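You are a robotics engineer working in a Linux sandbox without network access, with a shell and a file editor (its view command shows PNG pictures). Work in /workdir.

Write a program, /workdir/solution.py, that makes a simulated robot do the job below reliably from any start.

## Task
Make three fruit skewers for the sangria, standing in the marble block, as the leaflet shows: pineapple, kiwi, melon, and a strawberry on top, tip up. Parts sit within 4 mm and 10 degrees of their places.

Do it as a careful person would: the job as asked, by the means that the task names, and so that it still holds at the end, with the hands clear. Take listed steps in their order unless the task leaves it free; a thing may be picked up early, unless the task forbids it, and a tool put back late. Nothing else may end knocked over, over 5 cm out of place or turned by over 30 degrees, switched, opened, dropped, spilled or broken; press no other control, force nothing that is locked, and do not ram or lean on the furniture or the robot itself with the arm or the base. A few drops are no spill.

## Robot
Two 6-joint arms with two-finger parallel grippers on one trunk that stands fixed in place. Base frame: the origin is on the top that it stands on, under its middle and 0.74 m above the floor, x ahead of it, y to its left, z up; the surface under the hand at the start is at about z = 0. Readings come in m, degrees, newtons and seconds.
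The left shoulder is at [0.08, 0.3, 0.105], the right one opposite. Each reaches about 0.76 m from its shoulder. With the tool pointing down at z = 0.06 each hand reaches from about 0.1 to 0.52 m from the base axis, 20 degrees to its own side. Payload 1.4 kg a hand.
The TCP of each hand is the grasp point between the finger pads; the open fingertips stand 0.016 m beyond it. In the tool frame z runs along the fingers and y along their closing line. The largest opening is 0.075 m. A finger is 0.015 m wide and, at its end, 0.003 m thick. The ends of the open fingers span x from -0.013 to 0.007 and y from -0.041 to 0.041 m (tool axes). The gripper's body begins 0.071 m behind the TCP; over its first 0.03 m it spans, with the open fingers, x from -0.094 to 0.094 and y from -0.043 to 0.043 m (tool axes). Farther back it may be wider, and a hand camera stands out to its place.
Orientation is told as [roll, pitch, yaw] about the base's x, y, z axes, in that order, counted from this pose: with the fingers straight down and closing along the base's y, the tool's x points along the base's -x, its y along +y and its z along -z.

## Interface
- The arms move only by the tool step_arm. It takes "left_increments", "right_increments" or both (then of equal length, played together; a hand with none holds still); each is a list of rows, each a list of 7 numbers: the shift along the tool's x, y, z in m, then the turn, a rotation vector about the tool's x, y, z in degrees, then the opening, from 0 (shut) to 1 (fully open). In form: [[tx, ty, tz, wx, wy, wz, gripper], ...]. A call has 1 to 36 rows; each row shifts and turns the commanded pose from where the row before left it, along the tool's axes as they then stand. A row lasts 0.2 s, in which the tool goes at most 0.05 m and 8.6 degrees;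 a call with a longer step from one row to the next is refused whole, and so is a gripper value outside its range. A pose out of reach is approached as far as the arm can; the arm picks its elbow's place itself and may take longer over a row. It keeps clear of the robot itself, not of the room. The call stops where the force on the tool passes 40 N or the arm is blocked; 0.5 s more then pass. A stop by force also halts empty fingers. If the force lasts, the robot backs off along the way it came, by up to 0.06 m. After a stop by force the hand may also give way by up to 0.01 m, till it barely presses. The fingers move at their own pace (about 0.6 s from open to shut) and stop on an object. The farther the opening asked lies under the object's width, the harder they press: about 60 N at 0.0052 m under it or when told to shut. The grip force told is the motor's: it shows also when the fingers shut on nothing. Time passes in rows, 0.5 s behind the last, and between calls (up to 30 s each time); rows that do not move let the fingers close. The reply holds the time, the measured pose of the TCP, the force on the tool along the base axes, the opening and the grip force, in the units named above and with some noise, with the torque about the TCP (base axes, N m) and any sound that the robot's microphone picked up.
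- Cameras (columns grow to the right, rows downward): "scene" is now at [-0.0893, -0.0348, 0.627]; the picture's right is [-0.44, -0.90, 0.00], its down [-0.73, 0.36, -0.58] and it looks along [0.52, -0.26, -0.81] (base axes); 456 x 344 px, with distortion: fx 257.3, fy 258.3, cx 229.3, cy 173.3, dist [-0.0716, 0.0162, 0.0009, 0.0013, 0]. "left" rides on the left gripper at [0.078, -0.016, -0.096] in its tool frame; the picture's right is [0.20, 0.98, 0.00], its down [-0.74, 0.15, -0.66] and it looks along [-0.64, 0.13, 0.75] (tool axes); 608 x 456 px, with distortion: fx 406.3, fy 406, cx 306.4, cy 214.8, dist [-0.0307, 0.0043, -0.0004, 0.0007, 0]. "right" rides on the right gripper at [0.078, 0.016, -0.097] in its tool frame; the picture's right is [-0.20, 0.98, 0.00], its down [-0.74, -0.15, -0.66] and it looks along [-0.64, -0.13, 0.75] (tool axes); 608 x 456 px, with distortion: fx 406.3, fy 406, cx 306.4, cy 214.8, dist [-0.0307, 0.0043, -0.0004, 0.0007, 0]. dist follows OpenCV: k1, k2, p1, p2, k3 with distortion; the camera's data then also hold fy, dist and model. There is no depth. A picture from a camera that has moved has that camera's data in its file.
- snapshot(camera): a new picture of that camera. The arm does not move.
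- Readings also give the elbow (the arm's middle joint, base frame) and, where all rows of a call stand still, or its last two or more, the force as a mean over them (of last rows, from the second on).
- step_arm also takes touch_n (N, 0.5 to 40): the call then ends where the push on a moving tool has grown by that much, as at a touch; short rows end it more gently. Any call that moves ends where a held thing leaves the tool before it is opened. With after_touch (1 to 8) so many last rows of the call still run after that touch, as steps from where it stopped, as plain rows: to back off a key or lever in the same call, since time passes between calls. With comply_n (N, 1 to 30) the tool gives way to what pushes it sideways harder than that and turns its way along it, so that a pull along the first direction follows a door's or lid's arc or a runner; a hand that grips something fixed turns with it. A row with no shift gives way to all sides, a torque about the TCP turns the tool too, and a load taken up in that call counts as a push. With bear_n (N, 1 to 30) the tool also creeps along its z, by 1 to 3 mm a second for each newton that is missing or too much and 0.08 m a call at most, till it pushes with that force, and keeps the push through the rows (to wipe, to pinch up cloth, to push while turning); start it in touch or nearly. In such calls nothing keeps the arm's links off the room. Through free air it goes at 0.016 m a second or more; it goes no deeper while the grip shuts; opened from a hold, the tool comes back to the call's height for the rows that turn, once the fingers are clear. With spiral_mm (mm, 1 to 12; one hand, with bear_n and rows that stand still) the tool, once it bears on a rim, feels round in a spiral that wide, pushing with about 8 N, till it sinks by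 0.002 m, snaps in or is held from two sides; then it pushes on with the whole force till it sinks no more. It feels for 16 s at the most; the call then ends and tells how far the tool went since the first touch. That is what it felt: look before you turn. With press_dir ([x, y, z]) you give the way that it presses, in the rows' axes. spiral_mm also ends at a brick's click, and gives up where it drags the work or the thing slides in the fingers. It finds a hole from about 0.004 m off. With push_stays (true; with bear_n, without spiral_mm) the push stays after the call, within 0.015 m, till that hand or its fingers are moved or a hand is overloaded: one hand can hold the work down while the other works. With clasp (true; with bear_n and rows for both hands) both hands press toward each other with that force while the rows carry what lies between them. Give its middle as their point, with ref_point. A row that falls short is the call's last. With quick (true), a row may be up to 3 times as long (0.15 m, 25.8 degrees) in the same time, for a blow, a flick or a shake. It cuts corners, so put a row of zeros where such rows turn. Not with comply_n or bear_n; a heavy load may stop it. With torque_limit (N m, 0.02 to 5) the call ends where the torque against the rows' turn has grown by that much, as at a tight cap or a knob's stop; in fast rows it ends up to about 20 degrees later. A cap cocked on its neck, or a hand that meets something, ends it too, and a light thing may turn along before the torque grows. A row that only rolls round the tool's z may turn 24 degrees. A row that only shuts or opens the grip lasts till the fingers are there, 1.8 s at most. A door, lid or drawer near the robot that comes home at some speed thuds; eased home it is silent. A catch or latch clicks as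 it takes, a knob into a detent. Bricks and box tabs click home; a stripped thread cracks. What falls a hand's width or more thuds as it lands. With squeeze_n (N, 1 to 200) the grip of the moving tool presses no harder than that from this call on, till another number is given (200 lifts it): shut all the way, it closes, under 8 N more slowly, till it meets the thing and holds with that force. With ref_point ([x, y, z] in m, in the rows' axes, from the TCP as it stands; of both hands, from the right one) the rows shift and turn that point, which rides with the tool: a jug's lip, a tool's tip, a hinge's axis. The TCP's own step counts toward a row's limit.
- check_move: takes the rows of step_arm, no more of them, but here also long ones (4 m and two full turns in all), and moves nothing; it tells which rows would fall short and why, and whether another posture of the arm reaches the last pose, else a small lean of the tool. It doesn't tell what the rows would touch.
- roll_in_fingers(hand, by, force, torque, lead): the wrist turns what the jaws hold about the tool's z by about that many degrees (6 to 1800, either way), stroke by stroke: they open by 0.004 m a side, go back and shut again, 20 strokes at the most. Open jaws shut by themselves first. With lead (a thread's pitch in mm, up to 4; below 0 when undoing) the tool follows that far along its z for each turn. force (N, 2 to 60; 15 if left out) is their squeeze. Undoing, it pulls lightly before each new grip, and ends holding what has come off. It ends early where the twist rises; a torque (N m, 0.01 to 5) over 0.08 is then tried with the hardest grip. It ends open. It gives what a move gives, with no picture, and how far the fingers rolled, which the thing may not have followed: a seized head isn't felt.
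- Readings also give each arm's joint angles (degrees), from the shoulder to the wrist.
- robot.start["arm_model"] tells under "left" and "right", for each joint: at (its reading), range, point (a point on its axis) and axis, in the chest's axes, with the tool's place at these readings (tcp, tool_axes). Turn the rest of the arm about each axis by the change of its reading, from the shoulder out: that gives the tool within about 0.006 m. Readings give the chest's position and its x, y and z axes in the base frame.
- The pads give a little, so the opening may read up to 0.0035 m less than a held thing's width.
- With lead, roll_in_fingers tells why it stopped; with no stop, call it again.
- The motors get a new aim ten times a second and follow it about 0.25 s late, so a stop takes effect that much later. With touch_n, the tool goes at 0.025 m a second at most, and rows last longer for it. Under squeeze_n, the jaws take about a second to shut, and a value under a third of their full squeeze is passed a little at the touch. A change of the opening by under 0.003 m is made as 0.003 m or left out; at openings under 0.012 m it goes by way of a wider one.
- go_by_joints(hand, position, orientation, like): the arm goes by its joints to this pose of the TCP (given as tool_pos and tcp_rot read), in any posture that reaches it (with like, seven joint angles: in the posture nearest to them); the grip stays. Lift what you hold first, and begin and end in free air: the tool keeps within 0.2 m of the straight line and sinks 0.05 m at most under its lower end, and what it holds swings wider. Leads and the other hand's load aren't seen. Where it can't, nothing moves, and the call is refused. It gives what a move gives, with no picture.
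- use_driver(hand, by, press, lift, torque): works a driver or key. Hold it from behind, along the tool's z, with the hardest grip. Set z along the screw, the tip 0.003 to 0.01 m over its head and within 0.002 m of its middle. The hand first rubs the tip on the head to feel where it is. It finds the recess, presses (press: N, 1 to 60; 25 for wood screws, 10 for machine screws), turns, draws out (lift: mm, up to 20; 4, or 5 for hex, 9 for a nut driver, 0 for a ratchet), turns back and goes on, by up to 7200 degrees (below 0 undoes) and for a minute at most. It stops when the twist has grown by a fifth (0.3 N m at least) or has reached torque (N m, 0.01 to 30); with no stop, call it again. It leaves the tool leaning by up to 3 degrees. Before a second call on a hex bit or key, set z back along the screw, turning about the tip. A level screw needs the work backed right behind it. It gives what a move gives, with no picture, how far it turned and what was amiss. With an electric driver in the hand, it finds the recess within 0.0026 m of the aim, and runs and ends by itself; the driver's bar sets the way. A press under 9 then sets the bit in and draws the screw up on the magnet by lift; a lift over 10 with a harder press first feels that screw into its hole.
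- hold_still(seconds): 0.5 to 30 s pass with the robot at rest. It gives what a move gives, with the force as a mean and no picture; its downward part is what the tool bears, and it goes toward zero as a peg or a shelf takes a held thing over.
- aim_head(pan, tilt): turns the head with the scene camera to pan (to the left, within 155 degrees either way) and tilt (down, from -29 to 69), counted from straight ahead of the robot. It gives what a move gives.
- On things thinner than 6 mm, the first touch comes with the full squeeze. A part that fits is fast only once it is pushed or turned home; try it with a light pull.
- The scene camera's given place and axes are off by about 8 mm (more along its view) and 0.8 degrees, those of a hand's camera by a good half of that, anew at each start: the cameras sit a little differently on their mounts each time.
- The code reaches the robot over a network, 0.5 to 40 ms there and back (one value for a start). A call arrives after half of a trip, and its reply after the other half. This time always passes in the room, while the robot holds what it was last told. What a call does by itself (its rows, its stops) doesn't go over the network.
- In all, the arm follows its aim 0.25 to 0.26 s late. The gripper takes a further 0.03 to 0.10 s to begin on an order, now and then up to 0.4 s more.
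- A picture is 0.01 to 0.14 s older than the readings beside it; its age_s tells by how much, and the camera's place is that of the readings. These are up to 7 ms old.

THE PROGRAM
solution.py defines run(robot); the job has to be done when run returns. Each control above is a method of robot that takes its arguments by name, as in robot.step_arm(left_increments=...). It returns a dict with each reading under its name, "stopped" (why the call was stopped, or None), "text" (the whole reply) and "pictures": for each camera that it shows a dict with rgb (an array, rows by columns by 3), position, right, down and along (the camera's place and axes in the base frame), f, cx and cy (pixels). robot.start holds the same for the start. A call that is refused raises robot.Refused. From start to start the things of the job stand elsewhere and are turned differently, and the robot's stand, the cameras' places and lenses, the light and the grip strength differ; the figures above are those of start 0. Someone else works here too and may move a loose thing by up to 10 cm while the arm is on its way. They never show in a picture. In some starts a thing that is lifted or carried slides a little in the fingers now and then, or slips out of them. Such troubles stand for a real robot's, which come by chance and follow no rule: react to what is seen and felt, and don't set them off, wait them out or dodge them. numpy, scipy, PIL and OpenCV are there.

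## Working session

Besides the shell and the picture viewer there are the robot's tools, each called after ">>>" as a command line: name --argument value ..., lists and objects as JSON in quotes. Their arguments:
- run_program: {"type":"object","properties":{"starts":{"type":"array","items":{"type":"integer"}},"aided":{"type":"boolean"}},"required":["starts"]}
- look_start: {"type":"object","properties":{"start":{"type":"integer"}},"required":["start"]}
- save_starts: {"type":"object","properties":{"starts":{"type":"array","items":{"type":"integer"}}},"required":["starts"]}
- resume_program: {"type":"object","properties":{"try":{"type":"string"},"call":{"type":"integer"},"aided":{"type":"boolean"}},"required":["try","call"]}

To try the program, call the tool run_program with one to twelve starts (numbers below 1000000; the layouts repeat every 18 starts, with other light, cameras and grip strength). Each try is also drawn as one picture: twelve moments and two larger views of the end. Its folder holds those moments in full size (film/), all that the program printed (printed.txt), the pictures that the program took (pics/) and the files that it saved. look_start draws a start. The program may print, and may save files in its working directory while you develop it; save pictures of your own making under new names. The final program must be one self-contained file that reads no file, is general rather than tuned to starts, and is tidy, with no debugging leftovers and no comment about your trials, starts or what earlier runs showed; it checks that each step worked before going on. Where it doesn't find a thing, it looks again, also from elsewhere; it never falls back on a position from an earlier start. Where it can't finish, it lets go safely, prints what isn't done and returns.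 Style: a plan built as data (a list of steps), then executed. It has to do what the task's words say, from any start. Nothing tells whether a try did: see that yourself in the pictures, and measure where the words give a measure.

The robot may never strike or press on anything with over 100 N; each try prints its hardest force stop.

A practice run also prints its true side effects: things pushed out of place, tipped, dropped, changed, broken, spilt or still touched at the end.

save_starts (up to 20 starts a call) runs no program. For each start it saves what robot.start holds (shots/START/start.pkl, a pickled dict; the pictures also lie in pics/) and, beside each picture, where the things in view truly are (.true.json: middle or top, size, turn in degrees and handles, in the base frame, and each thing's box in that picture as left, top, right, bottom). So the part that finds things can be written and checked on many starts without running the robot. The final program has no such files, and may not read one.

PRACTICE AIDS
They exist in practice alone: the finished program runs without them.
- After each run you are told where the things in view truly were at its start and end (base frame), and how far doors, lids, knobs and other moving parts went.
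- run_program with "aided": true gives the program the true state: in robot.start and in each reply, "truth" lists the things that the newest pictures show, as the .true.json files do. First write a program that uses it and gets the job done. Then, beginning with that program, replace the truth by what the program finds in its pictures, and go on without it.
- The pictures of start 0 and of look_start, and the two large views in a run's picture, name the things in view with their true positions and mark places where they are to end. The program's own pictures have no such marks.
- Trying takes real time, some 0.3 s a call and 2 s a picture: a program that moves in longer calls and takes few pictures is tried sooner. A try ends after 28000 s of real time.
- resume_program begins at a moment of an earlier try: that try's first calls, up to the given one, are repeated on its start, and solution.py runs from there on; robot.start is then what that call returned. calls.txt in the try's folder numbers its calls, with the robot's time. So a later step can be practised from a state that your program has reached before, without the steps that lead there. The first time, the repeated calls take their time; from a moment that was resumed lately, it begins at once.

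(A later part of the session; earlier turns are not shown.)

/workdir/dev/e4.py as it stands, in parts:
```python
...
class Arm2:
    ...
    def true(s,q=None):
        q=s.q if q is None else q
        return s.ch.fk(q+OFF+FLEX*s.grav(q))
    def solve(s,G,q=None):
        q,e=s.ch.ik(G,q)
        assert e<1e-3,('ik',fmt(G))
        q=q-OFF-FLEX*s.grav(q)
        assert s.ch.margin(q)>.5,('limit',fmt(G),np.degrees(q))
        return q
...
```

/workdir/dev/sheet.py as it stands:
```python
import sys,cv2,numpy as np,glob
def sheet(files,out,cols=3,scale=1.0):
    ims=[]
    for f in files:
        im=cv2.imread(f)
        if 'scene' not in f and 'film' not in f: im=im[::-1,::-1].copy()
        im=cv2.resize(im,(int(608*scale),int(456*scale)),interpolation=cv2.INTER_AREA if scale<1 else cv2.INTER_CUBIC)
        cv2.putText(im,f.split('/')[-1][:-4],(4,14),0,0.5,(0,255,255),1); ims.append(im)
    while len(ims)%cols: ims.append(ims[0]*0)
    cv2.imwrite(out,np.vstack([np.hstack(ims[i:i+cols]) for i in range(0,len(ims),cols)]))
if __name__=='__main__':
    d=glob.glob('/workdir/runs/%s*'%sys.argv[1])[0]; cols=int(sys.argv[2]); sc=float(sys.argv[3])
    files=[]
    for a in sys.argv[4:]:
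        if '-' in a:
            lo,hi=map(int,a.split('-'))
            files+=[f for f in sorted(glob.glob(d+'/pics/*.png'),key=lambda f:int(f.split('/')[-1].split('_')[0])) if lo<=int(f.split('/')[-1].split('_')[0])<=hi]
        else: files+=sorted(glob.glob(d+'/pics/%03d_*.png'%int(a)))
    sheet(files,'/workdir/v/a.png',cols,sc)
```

```bash
cd /workdir; cat dev/t5.py; echo ------; cat dev/t11.py; echo -----; cat dev/t10.py; cat dev/e5.py
```

```text
exec(open('kin.py').read()); exec(open('cam.py').read())
import pickle,sys
from scipy.optimize import least_squares
from scipy import ndimage as ndi
def lab(rgb):
    return cv2.cvtColor(cv2.GaussianBlur(rgb.astype(np.float32)/255,(0,0),0.7),cv2.COLOR_RGB2Lab)
def sample(img,uv):
    s=uv.shape[:-1]; m=uv.reshape(-1,s[-1],2).astype(np.float32)
    out=np.stack([ndi.map_coordinates(img[...,c],[m[...,1],m[...,0]],order=1,mode='nearest') for c in range(img.shape[2])],-1)
    return out.reshape(s+(img.shape[2],))
def se3(x): return pose(rotvec(x[3:6]),x[:3])
def tr(T,P): return np.asarray(P)@T[:3,:3].T+T[:3,3]
def model(hx=.11,hy=.038,hs=.075,hr=.007):
    P=[];N=[];K=[]
    for sg in(1,-1):
        for x in np.linspace(-.1,.1,41): P.append([x,sg*hy,.032]);N.append([0,sg,0]);K.append(0)
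        for y in np.linspace(-.03,.03,13): P.append([sg*hx,y,.032]);N.append([sg,0,0]);K.append(0)
    for x in(-hs,0,hs):
        for a in np.arange(24)*np.pi/12: n=np.array([np.cos(a),np.sin(a),0]);P.append([x,0,.032]+hr*n);N.append(n);K.append(1)
    return np.array(P),np.array(N,float),np.array(K)
P,N,KIND=model()
def coarse(cam,B):
    res=.002; g=(np.arange(200)-99.5)*res
    X,Y=np.meshgrid(g,g); W=tr(B,np.stack([X,Y,0*X+.032],-1)); uv=cam.project(W).astype(np.float32)
    f=cam.rgb.astype(np.float32)+3
    im=cv2.remap(f,uv[...,0],uv[...,1],cv2.INTER_LINEAR,borderValue=0)+1e-3
    v=im.mean(2); ok=v>1
    ch=np.log(im[...,0]/im[...,2]); m=np.clip((0.55-np.abs(ch-.1))/.25,-1,1)*np.clip((v-60)/30,0,1)*ok
    lv=np.log(v+5); hole=np.clip(cv2.GaussianBlur(lv,(0,0),5)-cv2.GaussianBlur(lv,(0,0),1.7),0,.5)*cv2.erode(ok.astype(np.uint8),np.ones((5,5)))
    best=(-1e9,)
    for sc in(.92,1,1.08):
      for a in np.radians(np.arange(-10,11,2)):
        t=(np.arange(140)-69.5)*res/sc; x,y=np.meshgrid(t,t); x,y=x*np.cos(a)+y*np.sin(a),-x*np.sin(a)+y*np.cos(a)
        box=(abs(x)<.11)&(abs(y)<.038); ring=(abs(x)<.13)&(abs(y)<.058)&~box
        h=sum(np.exp(-((x-k)**2+y*y)/2/.003**2) for k in(-.075,0,.075))
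        s=cv2.matchTemplate(m.astype(np.float32),(box/box.sum()-.5*ring/ring.sum()).astype(np.float32),cv2.TM_CCORR)+2*cv2.matchTemplate(hole.astype(np.float32),(h/h.sum()).astype(np.float32),cv2.TM_CCORR)
        i,j=np.unravel_index(s.argmax(),s.shape)
        if s[i,j]>best[0]: best=(s[i,j],(j-30)*res,(i-30)*res,a,sc)
    _,x,y,a,sc=best
    Pw=tr(B,tr(pose(rotvec([0,0,a]),[x,y,0]),P*[sc,sc,1]))
    uv=cam.project(Pw); C=inv(B)@cam.T
    r=least_squares(lambda x:np.r_[(cam.project(P,C@se3(x))-uv).ravel(),x*[100,100,100,10,10,10]],np.zeros(6))
    return C@se3(r.x)
def fit(cam,C,mask):
    img=lab(cam.rgb)
    for R in(9,6,4,3,3):
        uv=cam.project(P,C); t=cam.project(P+1e-4*np.cross([0,0,1],N),C)-uv; n=np.stack([t[:,1],-t[:,0]],1); n/=np.linalg.norm(n,axis=1)[:,None]
        n*=np.sign(((cam.project(P+1e-4*N,C)-uv)*n).sum(1))[:,None]
        s=np.arange(-R-1,R+1.01,.5); pr=sample(img,uv[:,None]+s[None,:,None]*n[:,None])
        d=pr[:,2:]-pr[:,:-2]; g=np.linalg.norm(d,axis=2); g=np.where(KIND[:,None]==1,d[...,0],g)
        k=g[:,1:-1].argmax(1)+1; i=np.arange(len(k)); a,b,c=g[i,k-1],g[i,k],g[i,k+1]
        off=s[k+1]+.5*np.clip(.5*(a-c)/np.minimum(a-2*b+c,-1e-6),-.5,.5)
        ok=(b>2.5)&(b>=a)&(b>=c)&(uv[:,0]>8)&(uv[:,0]<600)&(uv[:,1]>8)&(uv[:,1]<448)
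        ok&=~mask[np.clip(uv[:,1].astype(int),0,455),np.clip(uv[:,0].astype(int),0,607)]
        m=uv+off[:,None]*n
        r=least_squares(lambda x:((cam.project(P,C@se3(x))-m)*n).sum(1)[ok],np.zeros(6),loss='cauchy',f_scale=R/8,x_scale=[1,1,1,5,5,5])
        C=C@se3(r.x)
    e=((cam.project(P,C)-m)*n).sum(1); ok&=abs(e)<1
    return C,ok,m,n,e
if __name__=='__main__':
  out={}
  for s,side in((3,'right'),(3,'left'),(8,'right'),(13,'right')):
    L=pickle.load(open(f'../runs/005_start{s}/log.pkl','rb'))
    b=[t for t in L[-1][2]['truth']+L[-3][2]['truth'] if 'block' in t['name']][0]; B=pose(rotvec([0,0,np.radians(b['yaw'])]),b['centre'][:2]+[0])
    idx=[i for i,(n,k,o) in enumerate(L) if n=='snapshot' and side in o['pictures']][:30]
    st=np.array([L[i][2]['pictures'][side]['rgb'] for i in idx]).astype(float)
    mask=ndi.binary_dilation(ndi.binary_opening((np.median(st[...,0],0)<95)&(np.percentile(st[...,0]-st[...,2],80,axis=0)<30),iterations=2),iterations=4)
    rec=[];ims=[]
    for i in idx[1:]:
        cam=Cam(L[i][2]['pictures'][side]); C,ok,m,n,e=fit(cam,coarse(cam,B),mask)
        D=inv(cam.T)@B@C
        rec.append(dict(i=i,C=C,ok=ok,m=m,n=n,r=L[i-1][2],pic={k:v for k,v in cam.pic.items() if k!='rgb'}))
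        if i in idx[1:7]: print(s,side,i,ok.sum(),ok[KIND==1].sum(),'%.2f'%e[ok].std(),'%.2f %.2f'%(e[ok&(KIND==0)].mean(),e[ok&(KIND==1)].mean()),np.round(D[:3,3]*1000,1),np.round(np.degrees(logrot(D[:3,:3])),2))
    st0={k:v for k,v in L[0][2].items() if k!='pictures'}
    out[s,side]=(st0,B,rec)
  pickle.dump(out,open('blockfits.pkl','wb'))
------
exec(open('t5.py').read().split("if __name__")[0])
from scipy.optimize import minimize
D=pickle.load(open('blockfits.pkl','rb'))
np.set_printoptions(linewidth=200,suppress=True,precision=3)
def skew(v): return np.array([[0,-v[2],v[1]],[v[2],0,-v[0]],[-v[1],v[0],0]])
sets=[]
MODE=sys.argv[1]
for (s,side),(st,B,rec) in D.items():
    ch=Chain(st,side); rec=[r for r in rec if r['ok'].sum()>110]
    cams=[Cam({**r['pic'],'rgb':None}) for r in rec]; Ts=[tool_pose(r['r'],side) for r in rec]
    Ms=[inv(T)@c.T for T,c in zip(Ts,cams)]; M=pose(ortho(np.mean([m[:3,:3] for m in Ms],0)),np.mean([m[:3,3] for m in Ms],0))
    Q=[]
    for T,r,c in zip(Ts,rec,cams):
        qr=np.radians(r['r'][side+'_joint angles'])[JOINTS]; F,J=ch.jac(qr)
        R=T[:3,:3] if MODE!='cam' else c.T[:3,:3]@M[:3,:3].T
        e=np.r_[T[:3,3]-F[:3,3],logrot(R@F[:3,:3].T)]; w=np.r_[[1/1e-4]*3,[1/np.radians(.04 if MODE!='cam' else .01)]*3]
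        d=np.linalg.lstsq(np.vstack([J*w[:,None],np.eye(6)/np.radians(.035)]),np.r_[e*w,np.zeros(6)],rcond=None)[0]
        Q.append(qr+d if MODE!='raw' else qr)
    Q=np.array(Q); Sg=np.sign(Q-np.vstack([Q[:1],Q[:-1]]))
    def camT(x,k): return ch.fk(Q[k]+x[:6])@M@se3(x[6:12])
    def err(x,k):
        E=inv(rec[k]['C'])@inv(B@se3([x[12],x[13],0,0,0,x[14]]))@camT(x,k); return np.r_[E[:3,3],logrot(E[:3,:3])]
    x=least_squares(lambda x:np.r_[np.concatenate([err(x,k)*[1,1,1,.3,.3,.3] for k in range(len(Q))])/.001,x/np.r_[[.04]*6,[.005]*3,[.008]*3,.002,.002,.01]],np.zeros(15)).x
    cols={}; Y=[]; NS=[]; JJ=[]
    for k,(r,c) in enumerate(zip(rec,cams)):
        T,A,Pj,L=ch.frames(Q[k]+x[:6]); Tc=camT(x,k); R=Tc[:3,:3]; p=Tc[:3,3]
        def tw(a,pt): return np.r_[R.T@np.cross(a,p-pt),R.T@a]
        def tt(a): return np.r_[R.T@a,0,0,0]
        Jq=np.array([tw(A[j],Pj[j]) for j in range(6)]).T
        pts=[(Pj[2]+Pj[1])/2,(Pj[3]+Pj[2])/2,Pj[4],Pj[5],tr(T,[-.04,0,-.09])]; ms=[1.3,1.0,.45,.35,.6]
        G=np.array([sum(np.cross(pp-Pj[j],[0,0,-9.81*m])@A[j] for i,(pp,m) in enumerate(zip(pts,ms)) if i+1>=j) for j in range(6)])
        def add(n,v): cols.setdefault(n,[]).append(np.array(v).reshape(6,-1))
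        add('off',Jq); add('mountp',np.eye(6)[:,:3]); add('mountr',np.eye(6)[:,3:])
        add('blk',np.array([tt(np.eye(3)[0]),tt(np.eye(3)[1]),tw(np.eye(3)[2],B[:3,3])]).T)
        add('basez',tt(np.eye(3)[2])); add('baser',np.array([tw(a,Pj[0]) for a in np.eye(3)[:2]]).T)
        for j in range(1,6): add('flex%d'%j,Jq[:,j]*G[j])
        for j in range(6): add('gain%d'%j,Jq[:,j]*(Q[k][j]-Q[:,j].mean()))
        add('play',Jq*Sg[k]); add('playg',Jq[:,1:]*np.tanh(G[1:]/.05))
        add('upper',Jq[:,1]*np.cross(Pj[2]-Pj[1],[0,0,-1])@A[1] if 0 else Jq[:,1]*(np.cross(Pj[2]-Pj[1],[0,0,-1])@A[1]))
        add('len',np.array([tt((Pj[j+1]-Pj[j])/np.linalg.norm(Pj[j+1]-Pj[j])) for j in range(4)]).T)
        add('geop',np.array([tt(L[j][:3,i]) for j in range(5) for i in range(3)]).T)
        add('geor',np.array([tw(L[j][:3,i],Pj[j+1]) for j in range(5) for i in range(3)]).T)
        add('ecc',np.hstack([Jq*np.sin(Q[k]),Jq*np.cos(Q[k])])); add('ecc2',np.hstack([Jq*np.sin(2*Q[k]),Jq*np.cos(2*Q[k])]))
        f=lambda d:((c.project(P,r['C']@se3(d))-r['m'])*r['n']).sum(1)[r['ok']]
        H=np.array([(f(d*1e-6)-f(d*0))/1e-6 for d in np.eye(6)]).T; H=np.c_[H,KIND[r['ok']]==0,KIND[r['ok']]==1]
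        NS.append(np.linalg.inv(H.T@H+np.diag([0]*6+[1,1]))[:6,:6]); Y.append(-err(x,k)+np.c_[Jq,np.eye(6)]@x[:12]); JJ.append(Jq)
    from scipy.linalg import block_diag
    sets.append(({n:np.vstack(v) for n,v in cols.items()},np.concatenate(Y),block_diag(*NS),block_diag(*[j@j.T for j in JJ])))
names=list(sets[0][0]); init=dict(off=.04,mountp=.005,mountr=.008,blk=.01,basez=.002,baser=.005,play=.002,playg=.001,upper=.02,len=.001,geop=.0005,geor=.001,ecc=.005,ecc2=.002)
h0=np.log([init.get(n,.005) for n in names]+[.5,.0007])
KK=[[c[n]@c[n].T for n in names]+[N_,W] for c,y,N_,W in sets]
def nll(h):
    o=0;g=np.zeros(len(h))
    for Ks,(c,y,_,_) in zip(KK,sets):
        v=np.exp(2*h); K=sum(a*k for a,k in zip(v,Ks)); Ki=np.linalg.inv(K); a=Ki@y; o+=.5*y@a+.5*np.linalg.slogdet(K)[1]
        Wm=Ki-np.outer(a,a); g+=[(Wm*k).sum()*vv for k,vv in zip(Ks,v)]
    return o+.02*((h-h0)**2).sum(),g+.04*(h-h0)
r=minimize(nll,h0,jac=True,method='L-BFGS-B'); print(MODE,r.fun,{n:float('%.2g'%v) for n,v in zip(names+['px','white'],np.exp(r.x))})
v=np.exp(2*r.x)
for Ks,(c,y,_,_) in zip(KK,sets):
    a=np.linalg.solve(sum(a*k for a,k in zip(v,Ks)),y)
    print({n:np.round(np.degrees(vv*c[n].T@a),2).tolist() for n,vv in zip(names,v) if n[:4] in('off','flex','play','uppe','gain') and vv>1e-7})
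-----
exec(open('/workdir/dev/kin.py').read()); exec(open('/workdir/dev/cam.py').read())
import pickle
ims=[]
for s in range(18):
    st=pickle.load(open(f'/workdir/shots/{s}/start.pkl','rb')); c=Cam(st['pictures']['scene'])
    X,Y=np.meshgrid(np.arange(.8,-.1,-.003),np.arange(.5,-.8,-.003),indexing='ij')
    uv=c.project(np.stack([X,Y,0*X],-1)).astype(np.float32); im=cv2.remap(c.rgb,uv[...,0],uv[...,1],1)[...,::-1].copy()
    for x in (.5,.6): im[int((.8-x)/.003),::3]=255
    cv2.putText(im,str(s),(4,20),0,.7,(0,255,255),2); ims.append(im)
ims+=[ims[0]*0]*2
cv2.imwrite('/workdir/v/a.png',np.vstack([np.hstack(ims[i:i+4]) for i in range(0,20,4)]))
out=open('log.txt','w')
np.set_printoptions(linewidth=200,suppress=True,precision=2)
def say(*a): print(*a,file=out,flush=True)
def run(robot):
    robot=Rec(robot); side='right'; ch=Chain(robot.start,side); rng=np.random.default_rng(0)
    def mix(o):
        qr=np.radians(o[side+'_joint angles'])[JOINTS]; F,J=ch.jac(qr); T=tool_pose(o,side)
        e=np.r_[T[:3,3]-F[:3,3],logrot(T[:3,:3]@F[:3,:3].T)]; w=np.r_[[1/1e-4]*3,[1/np.radians(.04)]*3]
        return qr+np.linalg.lstsq(np.vstack([J*w[:,None],np.eye(6)/np.radians(.035)]),np.r_[e*w,np.zeros(6)],rcond=None)[0]
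    try:
        a=Arm(robot,side); import io,contextlib
        with contextlib.redirect_stdout(out):
            G=a.cmd.copy(); G[2,3]=.16; a.go(G); a.go(pose(aim(-30,30),[.25,-.45,.22]))
        for pos,yaw in (([.26,-.33,.2],0),([.19,-.36,.21],-20)):
            o=robot.go_by_joints(hand=side,position=pos,orientation=[0,-30,yaw]); say(o['text'][:200].replace('\n','|'),o['stopped'],o['right_tool_pos'],o['right_tcp_rot'])
            q=mix(o); qc=ch.ik(pose(aim(yaw,30),pos),q)[0]; say('after gbj lag',np.degrees(qc-q))
            def send(new,rest=0):
                nonlocal q,qc
                o=robot.step_arm(right_increments=rows_between(ch.fk(qc),ch.fk(new),1.0)+[[0,0,0,0,0,0,1.]]*rest); q1=mix(o)
                dp=(ch.fk(q1)[:3,3]-ch.fk(q)[:3,3])*1000; dq=np.degrees(q1-q); q=q1; qc=new
                return 'dq %s lag %s dp %s'%(dq,np.degrees(qc-q),dp)
            say('zero  ',send(qc.copy())); say('zero  ',send(qc.copy()))
            for k in range(3): say('centre',send(q.copy()))
            DB=np.radians([.28,.3,.54,.32,.4,.35])
            for j in (1,3,5,2,0):
                for d in (.3,.3,-.3,-.3,1,-.1):
                    new=q.copy(); new[j]+=np.radians(d)+np.sign(d)*DB[j]; say('j%d %+.1f'%(j,d),send(new))
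            for k in range(3):
                for d in (1.2,-1.2):
                    new=q.copy(); new[1]+=np.radians(d)+np.sign(d)*DB[1]; say('j1 %+.1f'%d,send(new,1))
        for pan in (-130,130):
            robot.aim_head(pan=pan,tilt=40); robot.snapshot(camera='scene')
    finally:
        dump()
```

```bash
cd /workdir; ls runs/008_start8 runs/008_start8/pics | head -80; python3 dev/sheet.py 008 4 0.66 1-16
```

```text
runs/008_start8:
calls.txt
film
film.png
log.pkl
log.txt
pics
printed.txt
solution.py

runs/008_start8/pics:
000_left.json
000_left.png
000_right.json
000_right.png
000_scene.json
000_scene.png
005_right.json
005_right.png
016_right.json
016_right.png
019_right.json
019_right.png
021_right.json
021_right.png
029_right.json
029_right.png
032_right.json
032_right.png
035_right.json
035_right.png
039_right.json
039_right.png
042_right.json
042_right.png
047_right.json
047_right.png
049_right.json
049_right.png
051_right.json
051_right.png
054_right.json
054_right.png
065_right.json
065_right.png
074_right.json
074_right.png
076_right.json
076_right.png
089_right.json
089_right.png
090_right.json
090_right.png
095_right.json
095_right.png
109_right.json
109_right.png
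110_right.json
110_right.png
112_right.json
112_right.png
113_right.json
113_right.png
116_right.json
116_right.png
117_scene.json
117_scene.png
125_right.json
125_right.png
130_right.json
130_right.png
132_right.json
132_right.png
145_right.json
145_right.png
146_right.json
146_right.png
149_right.json
149_right.png
160_right.json
```

View /workdir/v/a.png

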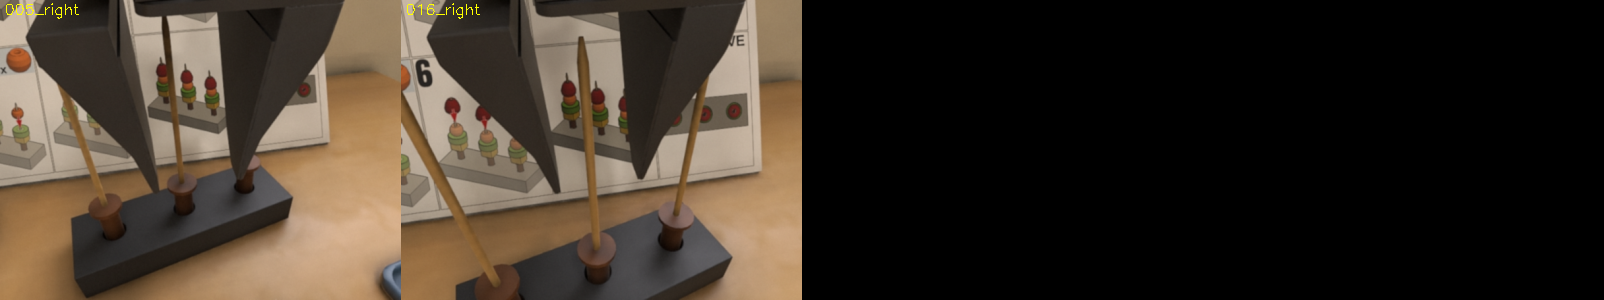

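View /workdir/start0/pics/000_scene.png

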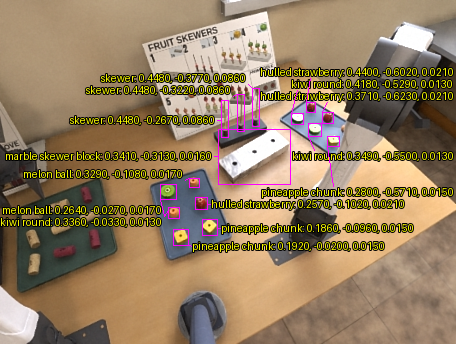

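```bash
cd /workdir; python3 dev/sheet.py 008 4 0.75 19-113
```

```text
(no output)
```

View /workdir/v/a.png

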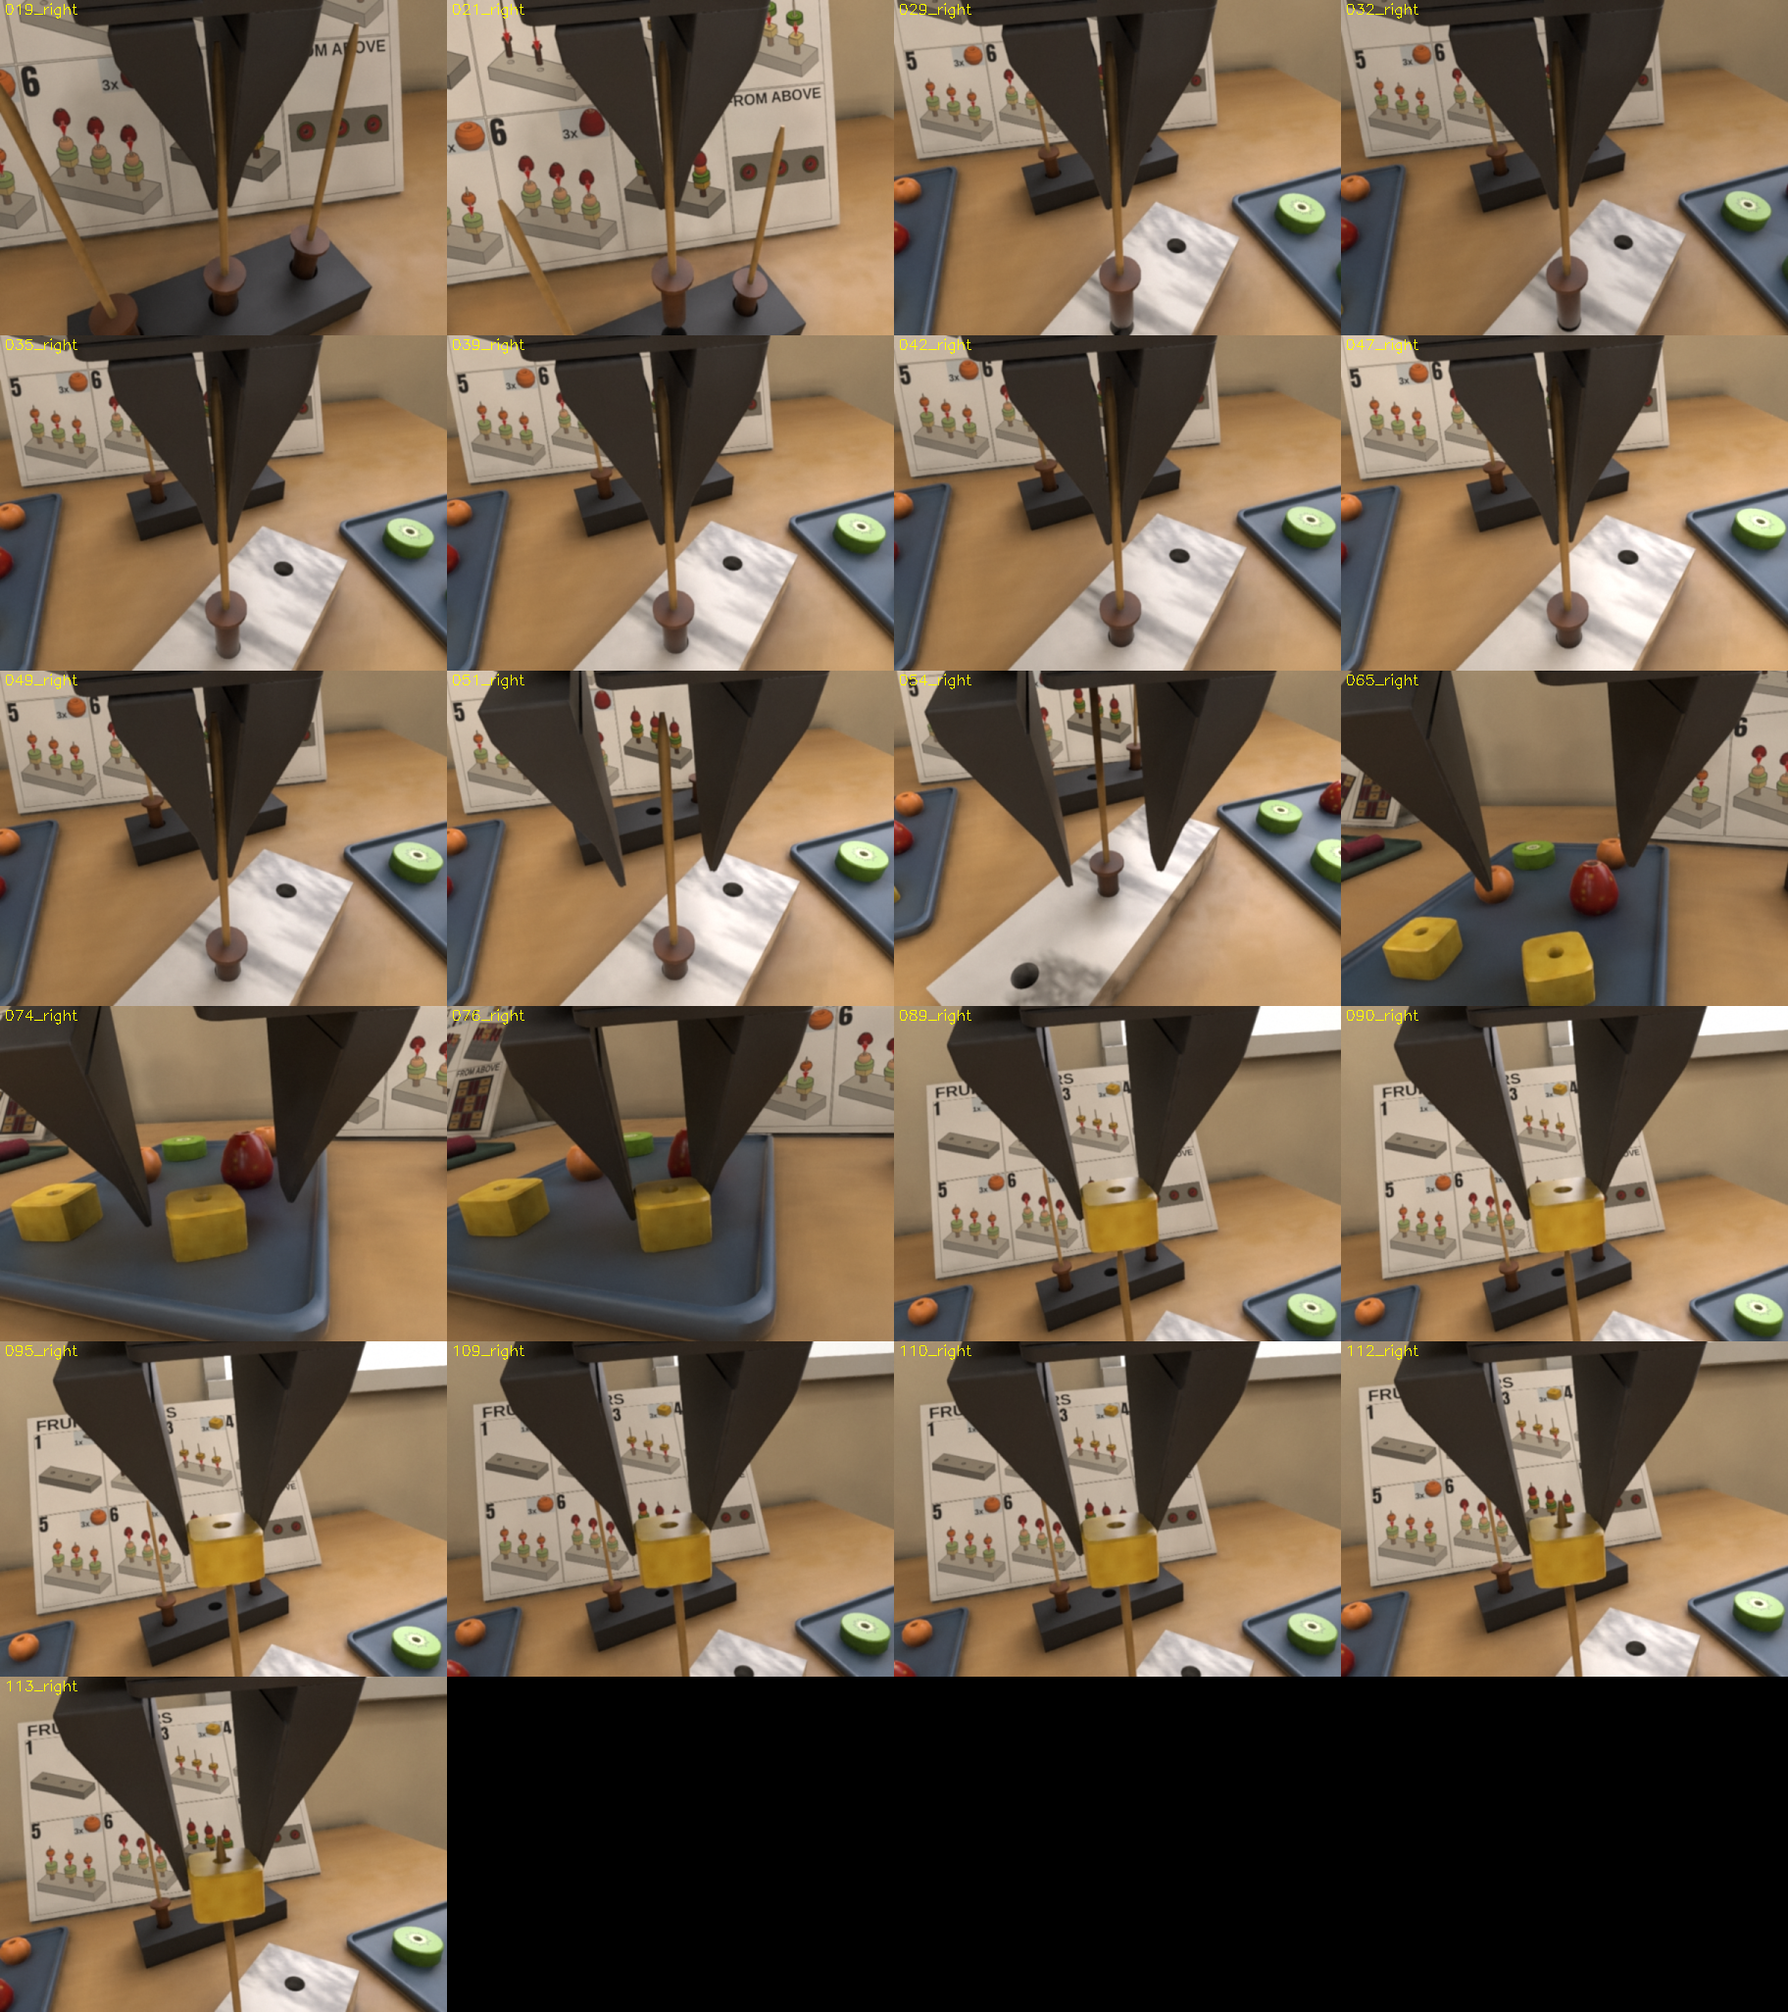

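```bash
cd /workdir; cat > /tmp/a.py <<'E'
import json,glob,collections,numpy as np,pickle
S=collections.defaultdict(collections.Counter)
for s in range(18):
    T=[]
    for f in glob.glob(f'shots/{s}/pics/*.true.json'):
        j=json.load(open(f)); j=j if isinstance(j,list) else j.get('things',j)
        for t in j:
            if not any(t['name']==u['name'] and t.get('centre')==u.get('centre') for u in T): T.append(t)
    for t in T: S[t['name']][tuple(t.get('size',()))]+=1
    h=[t for t in T if 'rack' in t['name']]; sk=[t for t in T if t['name']=='skewer']; b=[t for t in T if 'block' in t['name']]
    print(s,[(t['centre'],t['size'],t.get('yaw')) for t in h],[(t['centre'],t.get('tilt')) for t in sk],[(t['centre'][:2],t['yaw']) for t in b])
for k,v in S.items(): print(k,v.most_common(5))
L=pickle.load(open('runs/008_start8/log.pkl','rb'))
print(L[0][2]['arm_model']['right'])
for i,(n,k,o) in enumerate(L):
    if n=='snapshot': print(i,[(t['centre'],t.get('tilt')) for t in o['truth'] if t['name']=='skewer' and t['centre'][0]<.3],end='; ')
for r in ('003_start0','004_start0','005_start3'):
    L=pickle.load(open(f'runs/{r}/log.pkl','rb'))
    for n,k,o in L:
        if n=='check_move': print(o); break
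E
python3 /tmp/a.py
```

```text
0 [] [([0.448, -0.267, 0.086], 0), ([0.448, -0.322, 0.086], 0), ([0.448, -0.377, 0.086], 0)] [([0.341, -0.313], 100.0)]
1 [] [([0.438, -0.27, 0.086], 0), ([0.451, -0.323, 0.086], 0), ([0.464, -0.377, 0.086], 0)] [([0.263, -0.355], -26.0)]
2 [] [([0.454, -0.174, 0.086], 0), ([0.439, -0.227, 0.086], 0), ([0.425, -0.28, 0.086], 0)] [([0.24, -0.337], 13.0)]
3 [] [([0.388, -0.024, 0.086], 0), ([0.392, -0.079, 0.086], 0), ([0.395, -0.133, 0.086], 0)] [([0.188, -0.065], 141.0)]
4 [] [([0.448, -0.308, 0.086], 1), ([0.438, -0.363, 0.086], 0), ([0.427, -0.417, 0.086], 0)] [([0.237, -0.28], 163.0)]
5 [] [([0.458, -0.309, 0.086], 0), ([0.459, -0.364, 0.086], 0), ([0.461, -0.419, 0.086], 0)] [([0.295, -0.37], -157.0)]
6 [] [([0.41, -0.273, 0.086], 0), ([0.42, -0.327, 0.086], 0), ([0.431, -0.381, 0.086], 0)] [([0.233, -0.297], 173.0)]
7 [] [([0.454, -0.291, 0.086], 0), ([0.451, -0.346, 0.086], 0), ([0.447, -0.401, 0.086], 0)] [([0.28, -0.369], 156.0)]
8 [] [([0.444, -0.277, 0.086], 0), ([0.454, -0.331, 0.086], 0), ([0.466, -0.385, 0.086], 0)] [([0.266, -0.315], -47.0)]
9 [] [([0.463, 0.034, 0.086], 0), ([0.46, -0.021, 0.086], 0), ([0.458, -0.076, 0.086], 0)] [([0.275, -0.04], 174.0)]
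10 [] [([0.455, -0.28, 0.086], 0), ([0.463, -0.335, 0.086], 0), ([0.471, -0.39, 0.086], 0)] [([0.248, -0.325], -134.0)]
11 [] [([0.444, -0.299, 0.086], 0), ([0.453, -0.353, 0.086], 0), ([0.463, -0.407, 0.086], 0)] [([0.277, -0.34], 8.0)]
12 [] [([0.367, -0.057, 0.086], 0), ([0.374, -0.112, 0.086], 0), ([0.38, -0.167, 0.086], 0)] [([0.204, -0.046], -33.0)]
13 [] [([0.423, -0.256, 0.086], 0), ([0.435, -0.309, 0.086], 0), ([0.447, -0.363, 0.086], 0)] [([0.265, -0.296], -51.0)]
14 [] [([0.487, 0.174, 0.086], 0), ([0.482, 0.12, 0.086], 0), ([0.476, 0.065, 0.086], 0)] [([0.299, 0.183], 178.0)]
15 [] [([0.454, -0.102, 0.086], 0), ([0.44, -0.155, 0.086], 0), ([0.426, -0.208, 0.086], 0)] [([0.237, -0.244], 154.0)]
16 [] [([0.441, -0.22, 0.086], 0), ([0.446, -0.287, 0.086], 10), ([0.444, -0.33, 0.086], 0)] [([0.239, -0.235], -179.0)]
17 [] [([0.44, -0.291, 0.086], 0), ([0.447, -0.345, 0.086], 0), ([0.454, -0.4, 0.086], 0)] [([0.234, -0.405], 179.0)]
marble skewer block [((0.22, 0.076, 0.032), 18)]
skewer [((0.022, 0.022, 0.16), 54)]
pineapple chunk [((0.029, 0.029, 0.019), 53)]
kiwi round [((0.04, 0.04, 0.016), 52)]
melon ball [((0.029, 0.029, 0.023), 53)]
hulled strawberry [((0.033, 0.033, 0.032), 54)]
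pale cork [((0.022, 0.022, 0.046), 2)]
fruit plate [((0.17, 0.235, 0.011), 2)]
{'at': [-62.05, 22.09, 0.0, 80.06, 77.76, 89.99, -61.82], 'range': [[-148.0, 173.0], [-88.0, 118.0], [0.0, 0.0], [2.0, 175.0], [-88.0, 88.0], [2.0, 178.0], [-118.0, 118.0]], 'point': [[0.06, -0.3, -0.0409], [0.0694, -0.3177, 0.0], [0.0694, -0.3177, 0.0], [0.1159, -0.4054, 0.2447], [0.2341, -0.6281, 0.2518], [0.2527, -0.6631, 0.1778], [0.2342, -0.6283, 0.1425]], 'axis': [[0.0, 0.0, 1.0], [0.8834, 0.4687, 0.0], [0.0, 0.0, 0.0], [0.8834, 0.4687, 0.0], [0.8834, 0.4687, 0.0], [-0.4687, 0.8834, -0.0017], [0.001, -0.0014, -1.0]], 'slides': [False, False, False, False, False, False, False], 'tcp': [0.1903, -0.6283, 0.0114], 'tool_axes': [[-1.0, 0.004, -0.001], [0.004, 1.0, -0.0014], [0.001, -0.0014, -1.0]]}
4 []; 14 []; 16 []; 18 []; 25 [([0.269, -0.316, 0.117], 1)]; 28 [([0.266, -0.315, 0.116], 1)]; 30 [([0.265, -0.315, 0.106], 0)]; 34 [([0.265, -0.315, 0.1], 0)]; 37 [([0.266, -0.316, 0.091], 0)]; 41 [([0.266, -0.315, 0.09], 0)]; 43 [([0.265, -0.315, 0.09], 0)]; 45 [([0.265, -0.315, 0.09], 0)]; 47 [([0.265, -0.315, 0.09], 0)]; 56 [([0.265, -0.315, 0.09], 0)]; 64 [([0.265, -0.315, 0.09], 0)]; 66 [([0.265, -0.315, 0.09], 0)]; 77 [([0.265, -0.315, 0.09], 0)]; 78 [([0.265, -0.315, 0.09], 0)]; 82 [([0.265, -0.315, 0.09], 0)]; 94 [([0.265, -0.315, 0.09], 0)]; 95 [([0.265, -0.315, 0.09], 0)]; 97 [([0.265, -0.315, 0.09], 0)]; 98 [([0.265, -0.315, 0.09], 0)]; 101 [([0.265, -0.315, 0.09], 0)]; 102 [([0.265, -0.315, 0.09], 0)]; 109 []; 113 []; 115 []; 126 [([0.265, -0.315, 0.09], 0)]; 127 [([0.265, -0.315, 0.09], 0)]; 130 [([0.265, -0.315, 0.09], 0)]; 140 [([0.265, -0.315, 0.09], 0)]; 141 [([0.265, -0.315, 0.09], 0)]; 143 [([0.265, -0.315, 0.09], 0)]; 144 [([0.265, -0.315, 0.09], 0)]; 147 [([0.265, -0.315, 0.09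], 0)]; 148 [([0.265, -0.315, 0.09], 0)]; 155 []; 159 []; 161 []; 172 [([0.265, -0.315, 0.09], 0)]; 173 [([0.265, -0.315, 0.09], 0)]; 179 [([0.265, -0.315, 0.09], 0)]; 189 [([0.265, -0.315, 0.09], 0)]; 190 [([0.265, -0.315, 0.09], 0)]; 192 [([0.265, -0.315, 0.09], 0)]; 193 [([0.265, -0.315, 0.09], 0)]; 196 [([0.265, -0.315, 0.09], 0)]; 197 [([0.265, -0.315, 0.09], 0)]; 206 []; 214 []; 216 []; 222 [([0.265, -0.315, 0.09], 0)]; 223 [([0.265, -0.315, 0.09], 0)]; 225 [([0.265, -0.315, 0.09], 0)]; 240 [([0.265, -0.315, 0.09], 0)]; 241 [([0.265, -0.315, 0.09], 0)]; 243 [([0.264, -0.315, 0.09], 1)]; 244 [([0.264, -0.315, 0.09], 1)]; 247 [([0.265, -0.315, 0.09], 0)]; 248 [([0.265, -0.315, 0.09], 0)]; {'stopped': None, 'text': 'right hand would fall short: row 7 (row 7: joint 4 at its end (1 is at the shoulder); short by 0.007 m and 0.0 degrees; no clear posture reaches the last pose from here; it does with the tool turned by [0.0, -15.0, 0.0] degrees about the base axes)', 'right hand would fall short': 'row 7 (row 7: joint 4 at its end (1 is at the shoulder); short by 0.007 m and 0.0 degrees; no clear posture reaches the last pose from here; it does with the tool turned by [0.0, -15.0, 0.0] degrees about the base axes)', 'truth': [{'name': 'marble skewer block', 'centre': [0.341, -0.313, 0.016], 'size': [0.22, 0.076, 0.032], 'yaw': 100.0, 'tilt': 0, 'foot_top_z': [0.0, 0.032]}, {'name': 'skewer', 'centre': [0.448, -0.267, 0.086], 'size': [0.022, 0.022, 0.16], 'yaw': -90.0, 'tilt': 0, 'foot_top_z': [0.006, 0.166]}, {'name': 'pineapple chunk', 'centre': [0.192, -0.02, 0.015], 'size': [0.029, 0.029, 0.019], 'yaw': 92.0, 'tilt': 0, 'foot_top_z': [0.005, 0.024]}, {'name': 'kiwi round', 'centre': [0.349, -0.55, 0.013], 'size': [0.04, 0.04, 0.016], 'yaw': 97.0, 'tilt': 0, 'foot_top_z':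 [0.005, 0.021]}, {'name': 'melon ball', 'centre': [0.329, -0.108, 0.017], 'size': [0.029, 0.029, 0.023], 'yaw': 58.0, 'tilt': 0, 'foot_top_z': [0.005, 0.028]}, {'name': 'hulled strawberry', 'centre': [0.371, -0.623, 0.021], 'size': [0.033, 0.033, 0.032], 'yaw': 63.0, 'tilt': 0, 'foot_top_z': [0.005, 0.037]}, {'name': 'skewer', 'centre': [0.448, -0.322, 0.086], 'size': [0.022, 0.022, 0.16], 'yaw': -90.0, 'tilt': 0, 'foot_top_z': [0.006, 0.166]}, {'name': 'pineapple chunk', 'centre': [0.186, -0.096, 0.015], 'size': [0.029, 0.029, 0.019], 'yaw': 24.0, 'tilt': 0, 'foot_top_z': [0.005, 0.024]}, {'name': 'kiwi round', 'centre': [0.418, -0.529, 0.013], 'size': [0.04, 0.04, 0.016], 'yaw': 29.0, 'tilt': 0, 'foot_top_z': [0.005, 0.021]}, {'name': 'melon ball', 'centre': [0.264, -0.027, 0.017], 'size': [0.029, 0.029, 0.023], 'yaw': -10.0, 'tilt': 0, 'foot_top_z': [0.005, 0.028]}, {'name': 'hulled strawberry', 'centre': [0.44, -0.602, 0.021], 'size': [0.033, 0.033, 0.032], 'yaw': -5.0, 'tilt': 0, 'foot_top_z': [0.005, 0.037]}, {'name': 'skewer', 'centre': [0.448, -0.377, 0.086], 'size': [0.022, 0.022, 0.16], 'yaw': -90.0, 'tilt': 0, 'foot_top_z': [0.006, 0.166]}, {'name': 'pineapple chunk', 'centre': [0.28, -0.571, 0.015], 'size': [0.029, 0.029, 0.019], 'yaw': -22.0, 'tilt': 0, 'foot_top_z': [0.005, 0.024]}, {'name': 'kiwi round', 'centre': [0.336, -0.033, 0.013], 'size': [0.04, 0.04, 0.016], 'yaw': -61.0, 'tilt': 0, 'foot_top_z': [0.005, 0.021]}, {'name': 'melon ball', 'centre': [0.302, -0.643, 0.017], 'size': [0.029, 0.029, 0.023], 'yaw': -56.0, 'tilt': 0, 'foot_top_z': [0.005, 0.028]}, {'name': 'hulled strawberry', 'centre': [0.257, -0.102, 0.021], 'size': [0.033, 0.033, 0.032], 'yaw': -95.0, 'tilt': 0, 'foot_top_z': [0.005, 0.037]}], 'pictures': {}}
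```

```bash
mkdir -p /workdir/dev/src; cd /workdir/dev/src
cat > 00_head.py <<'E'
"""Three fruit skewers, standing in the marble block.

The arms are soft and their readings are a few degrees off, so everything rests on the cameras:
  Belief   one Kalman filter over the arms' errors, the cameras' mounts and the poses of all things
  Picture  finds the outline of a known shape and hands what it measured to the belief
  Arm      kinematics, and moves that allow for the joints' friction
  Space    clearances and collision-free routes
  Job      the plan (a list of steps) and the skills that carry each step out and check it
Lengths are in metres and angles in radians, unless MM or DEG says otherwise.
"""
from collections import namedtuple
from functools import lru_cache
from itertools import product

import cv2
import numpy as np
from scipy.spatial import ConvexHull
from scipy.spatial.transform import Rotation

MM, DEG = 1e-3, np.pi / 180
UP = np.array([0.0, 0.0, 1.0])
norm = np.linalg.norm


class Trouble(Exception):
    """A step did not work; it may be tried again from the state that is left."""


# ---------------------------------------------------------------- geometry

def rigid(matrix, shift):
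    """Pose(s) from rotation matrices and positions."""
    shift = np.asarray(shift, float)
    out = np.zeros(np.broadcast_shapes(matrix.shape[:-2], shift.shape[:-1]) + (4, 4))
    out[..., :3, :3], out[..., :3, 3], out[..., 3, 3] = matrix, shift, 1
    return out


def pose(shift=(0, 0, 0), turn=(0, 0, 0)):
    """Pose(s) from positions and rotation vectors."""
    return rigid(Rotation.from_rotvec(turn).as_matrix(), shift)


def inverse(T):
    back = np.swapaxes(T[..., :3, :3], -1, -2)
    return rigid(back, -(back @ T[..., :3, 3:])[..., 0])


def carry(T, points):
    """Points of a frame, seen from outside it."""
    return np.asarray(points, float) @ np.swapaxes(T[..., :3, :3], -1, -2) + (
        T[..., None, :3, 3] if T.ndim > 2 else T[:3, 3])


def change(A, B):
    """Shift and rotation vector that lead from A to B, in A's axes."""
    step = inverse(A) @ B
    return np.concatenate([step[..., :3, 3], Rotation.from_matrix(step[..., :3, :3]).as_rotvec()], -1)


def adjoint(T):
    """Turns a small (shift, turn) in T's axes into one in the outer axes."""
    R = T[:3, :3]
    return np.block([[R, np.cross(T[:3, 3], R.T).T], [np.zeros((3, 3)), R]])


def square_up(columns):
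    left, _, right = np.linalg.svd(np.array(columns, float).T)
    return left @ right


def pointing(yaw, tilt):
    """Tool axes with the fingers leaning from straight down toward the heading yaw."""
    angles = np.stack(np.broadcast_arrays(yaw, -np.asarray(tilt)), -1)
    return Rotation.from_euler('ZY', angles).as_matrix() @ np.diag([-1.0, 1.0, -1.0])


def heading(vector):
    return np.arctan2(vector[..., 1], vector[..., 0])


def wrap(angle, period=2 * np.pi):
    return (angle + period / 2) % period - period / 2


def lean(T):
    return np.arccos(np.clip(T[2, 2], -1, 1))


def spread(x, y, z, roll, pitch, yaw):
    """Standard deviations given in mm and degrees."""
    return np.array([x * MM, y * MM, z * MM, roll * DEG, pitch * DEG, yaw * DEG])
E
cat > 10_belief.py <<'E'


# ---------------------------------------------------------------- belief

class Belief:
    """Joint covariance of all members; each member keeps its own mean and owns six numbers."""

    def __init__(self):
        self.members, self.cov = [], np.zeros((0, 0))

    def admit(self, member):
        self.members.append(member)
        self.cov = np.pad(self.cov, (0, 6))
        return slice(len(self.cov) - 6, len(self.cov))

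    def update(self, jacobian, information, error):
        """Take in that jacobian @ state was measured as error, with the given information matrix."""
        across = self.cov @ jacobian.T
        gain = across @ np.linalg.solve(np.eye(len(error)) + information @ jacobian @ across, information)
        self.cov -= gain @ across.T
        self.cov = (self.cov + self.cov.T) / 2
        step = gain @ error
        for member in self.members:
            member.correct(step[member.slot])


class Unknown:
    """Six uncertain numbers."""

    def __init__(self, belief, value, sigma):
        self.belief, self.slot, self.value = belief, belief.admit(self), value
        self.forget(sigma)

    def forget(self, sigma=None):
        """Keep the mean, but be no surer of it than sigma (or than when it was last set)."""
        self.sigma = self.sigma if sigma is None else sigma
        self.belief.cov[self.slot] = self.belief.cov[:, self.slot] = 0
        self.loosen(self.sigma)

    def loosen(self, sigma):
        self.belief.cov[self.slot, self.slot] += np.diag(sigma ** 2)

    def correct(self, step):
        self.value = self.value + step


class Frame(Unknown):
    """An uncertain pose (value) that rides on a parent, or stands in the room."""

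    def __init__(self, belief, value, sigma, parent=None):
        super().__init__(belief, value, sigma)
        self.parent = parent

    def correct(self, step):
        if step.any():
            self.value = self.value @ pose(step[:3], step[3:])

    @property
    def pose(self):
        return self.parent.pose @ self.value if self.parent else self.value

    def twists(self):
        """How the pose moves in the room for each number of the belief."""
        out = self.parent.twists() if self.parent else np.zeros((6, len(self.belief.cov)))
        out[:, self.slot] += adjoint(self.pose)
        return out

    def seen_from(self, other):
        """Jacobian of the pose relative to another frame, in this frame's axes."""
        return adjoint(inverse(self.pose)) @ (self.twists() - other.twists())

    def put(self, value, sigma, parent=None):
        self.value, self.parent = value, parent
        self.forget(sigma)

    def hang(self, parent):
        """Ride on another parent from now on, and keep all that is known."""
        place, twists = self.pose, self.twists() - (parent.twists() if parent else 0)
        mapping = np.eye(len(self.belief.cov))
        mapping[self.slot] = adjoint(inverse(place)) @ twists
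        self.belief.cov = mapping @ self.belief.cov @ mapping.T
        self.value, self.parent = inverse(parent.pose) @ place if parent else place, parent
E
cd /workdir; cat > /tmp/a.py <<'E'
import cv2,numpy as np
def crop(f,x,y,w,h,s):
    im=cv2.imread(f)[::-1,::-1]; im=im[y:y+h,x:x+w]; im=(255*(im/255.)**.7).astype(np.uint8)
    return cv2.resize(im,None,fx=s,fy=s,interpolation=cv2.INTER_CUBIC)
d='runs/008_start8/pics/'
a=[crop(d+'029_right.png',258,336,100,120,4),crop(d+'035_right.png',258,336,100,120,4),crop(d+'021_right.png',258,336,100,120,4),crop(d+'051_right.png',250,40,100,120,4)]
b=[crop(d+'051_right.png',120,160,300,160,3)[:, :800],crop(d+'019_right.png',200,160,200,160,3)]
b=np.hstack(b); b=np.pad(b,((0,0),(0,1600-b.shape[1]),(0,0)))
cv2.imwrite('v/a.png',np.vstack([np.hstack(a),b]))
E
python3 /tmp/a.py
```

```text
(no output)
```

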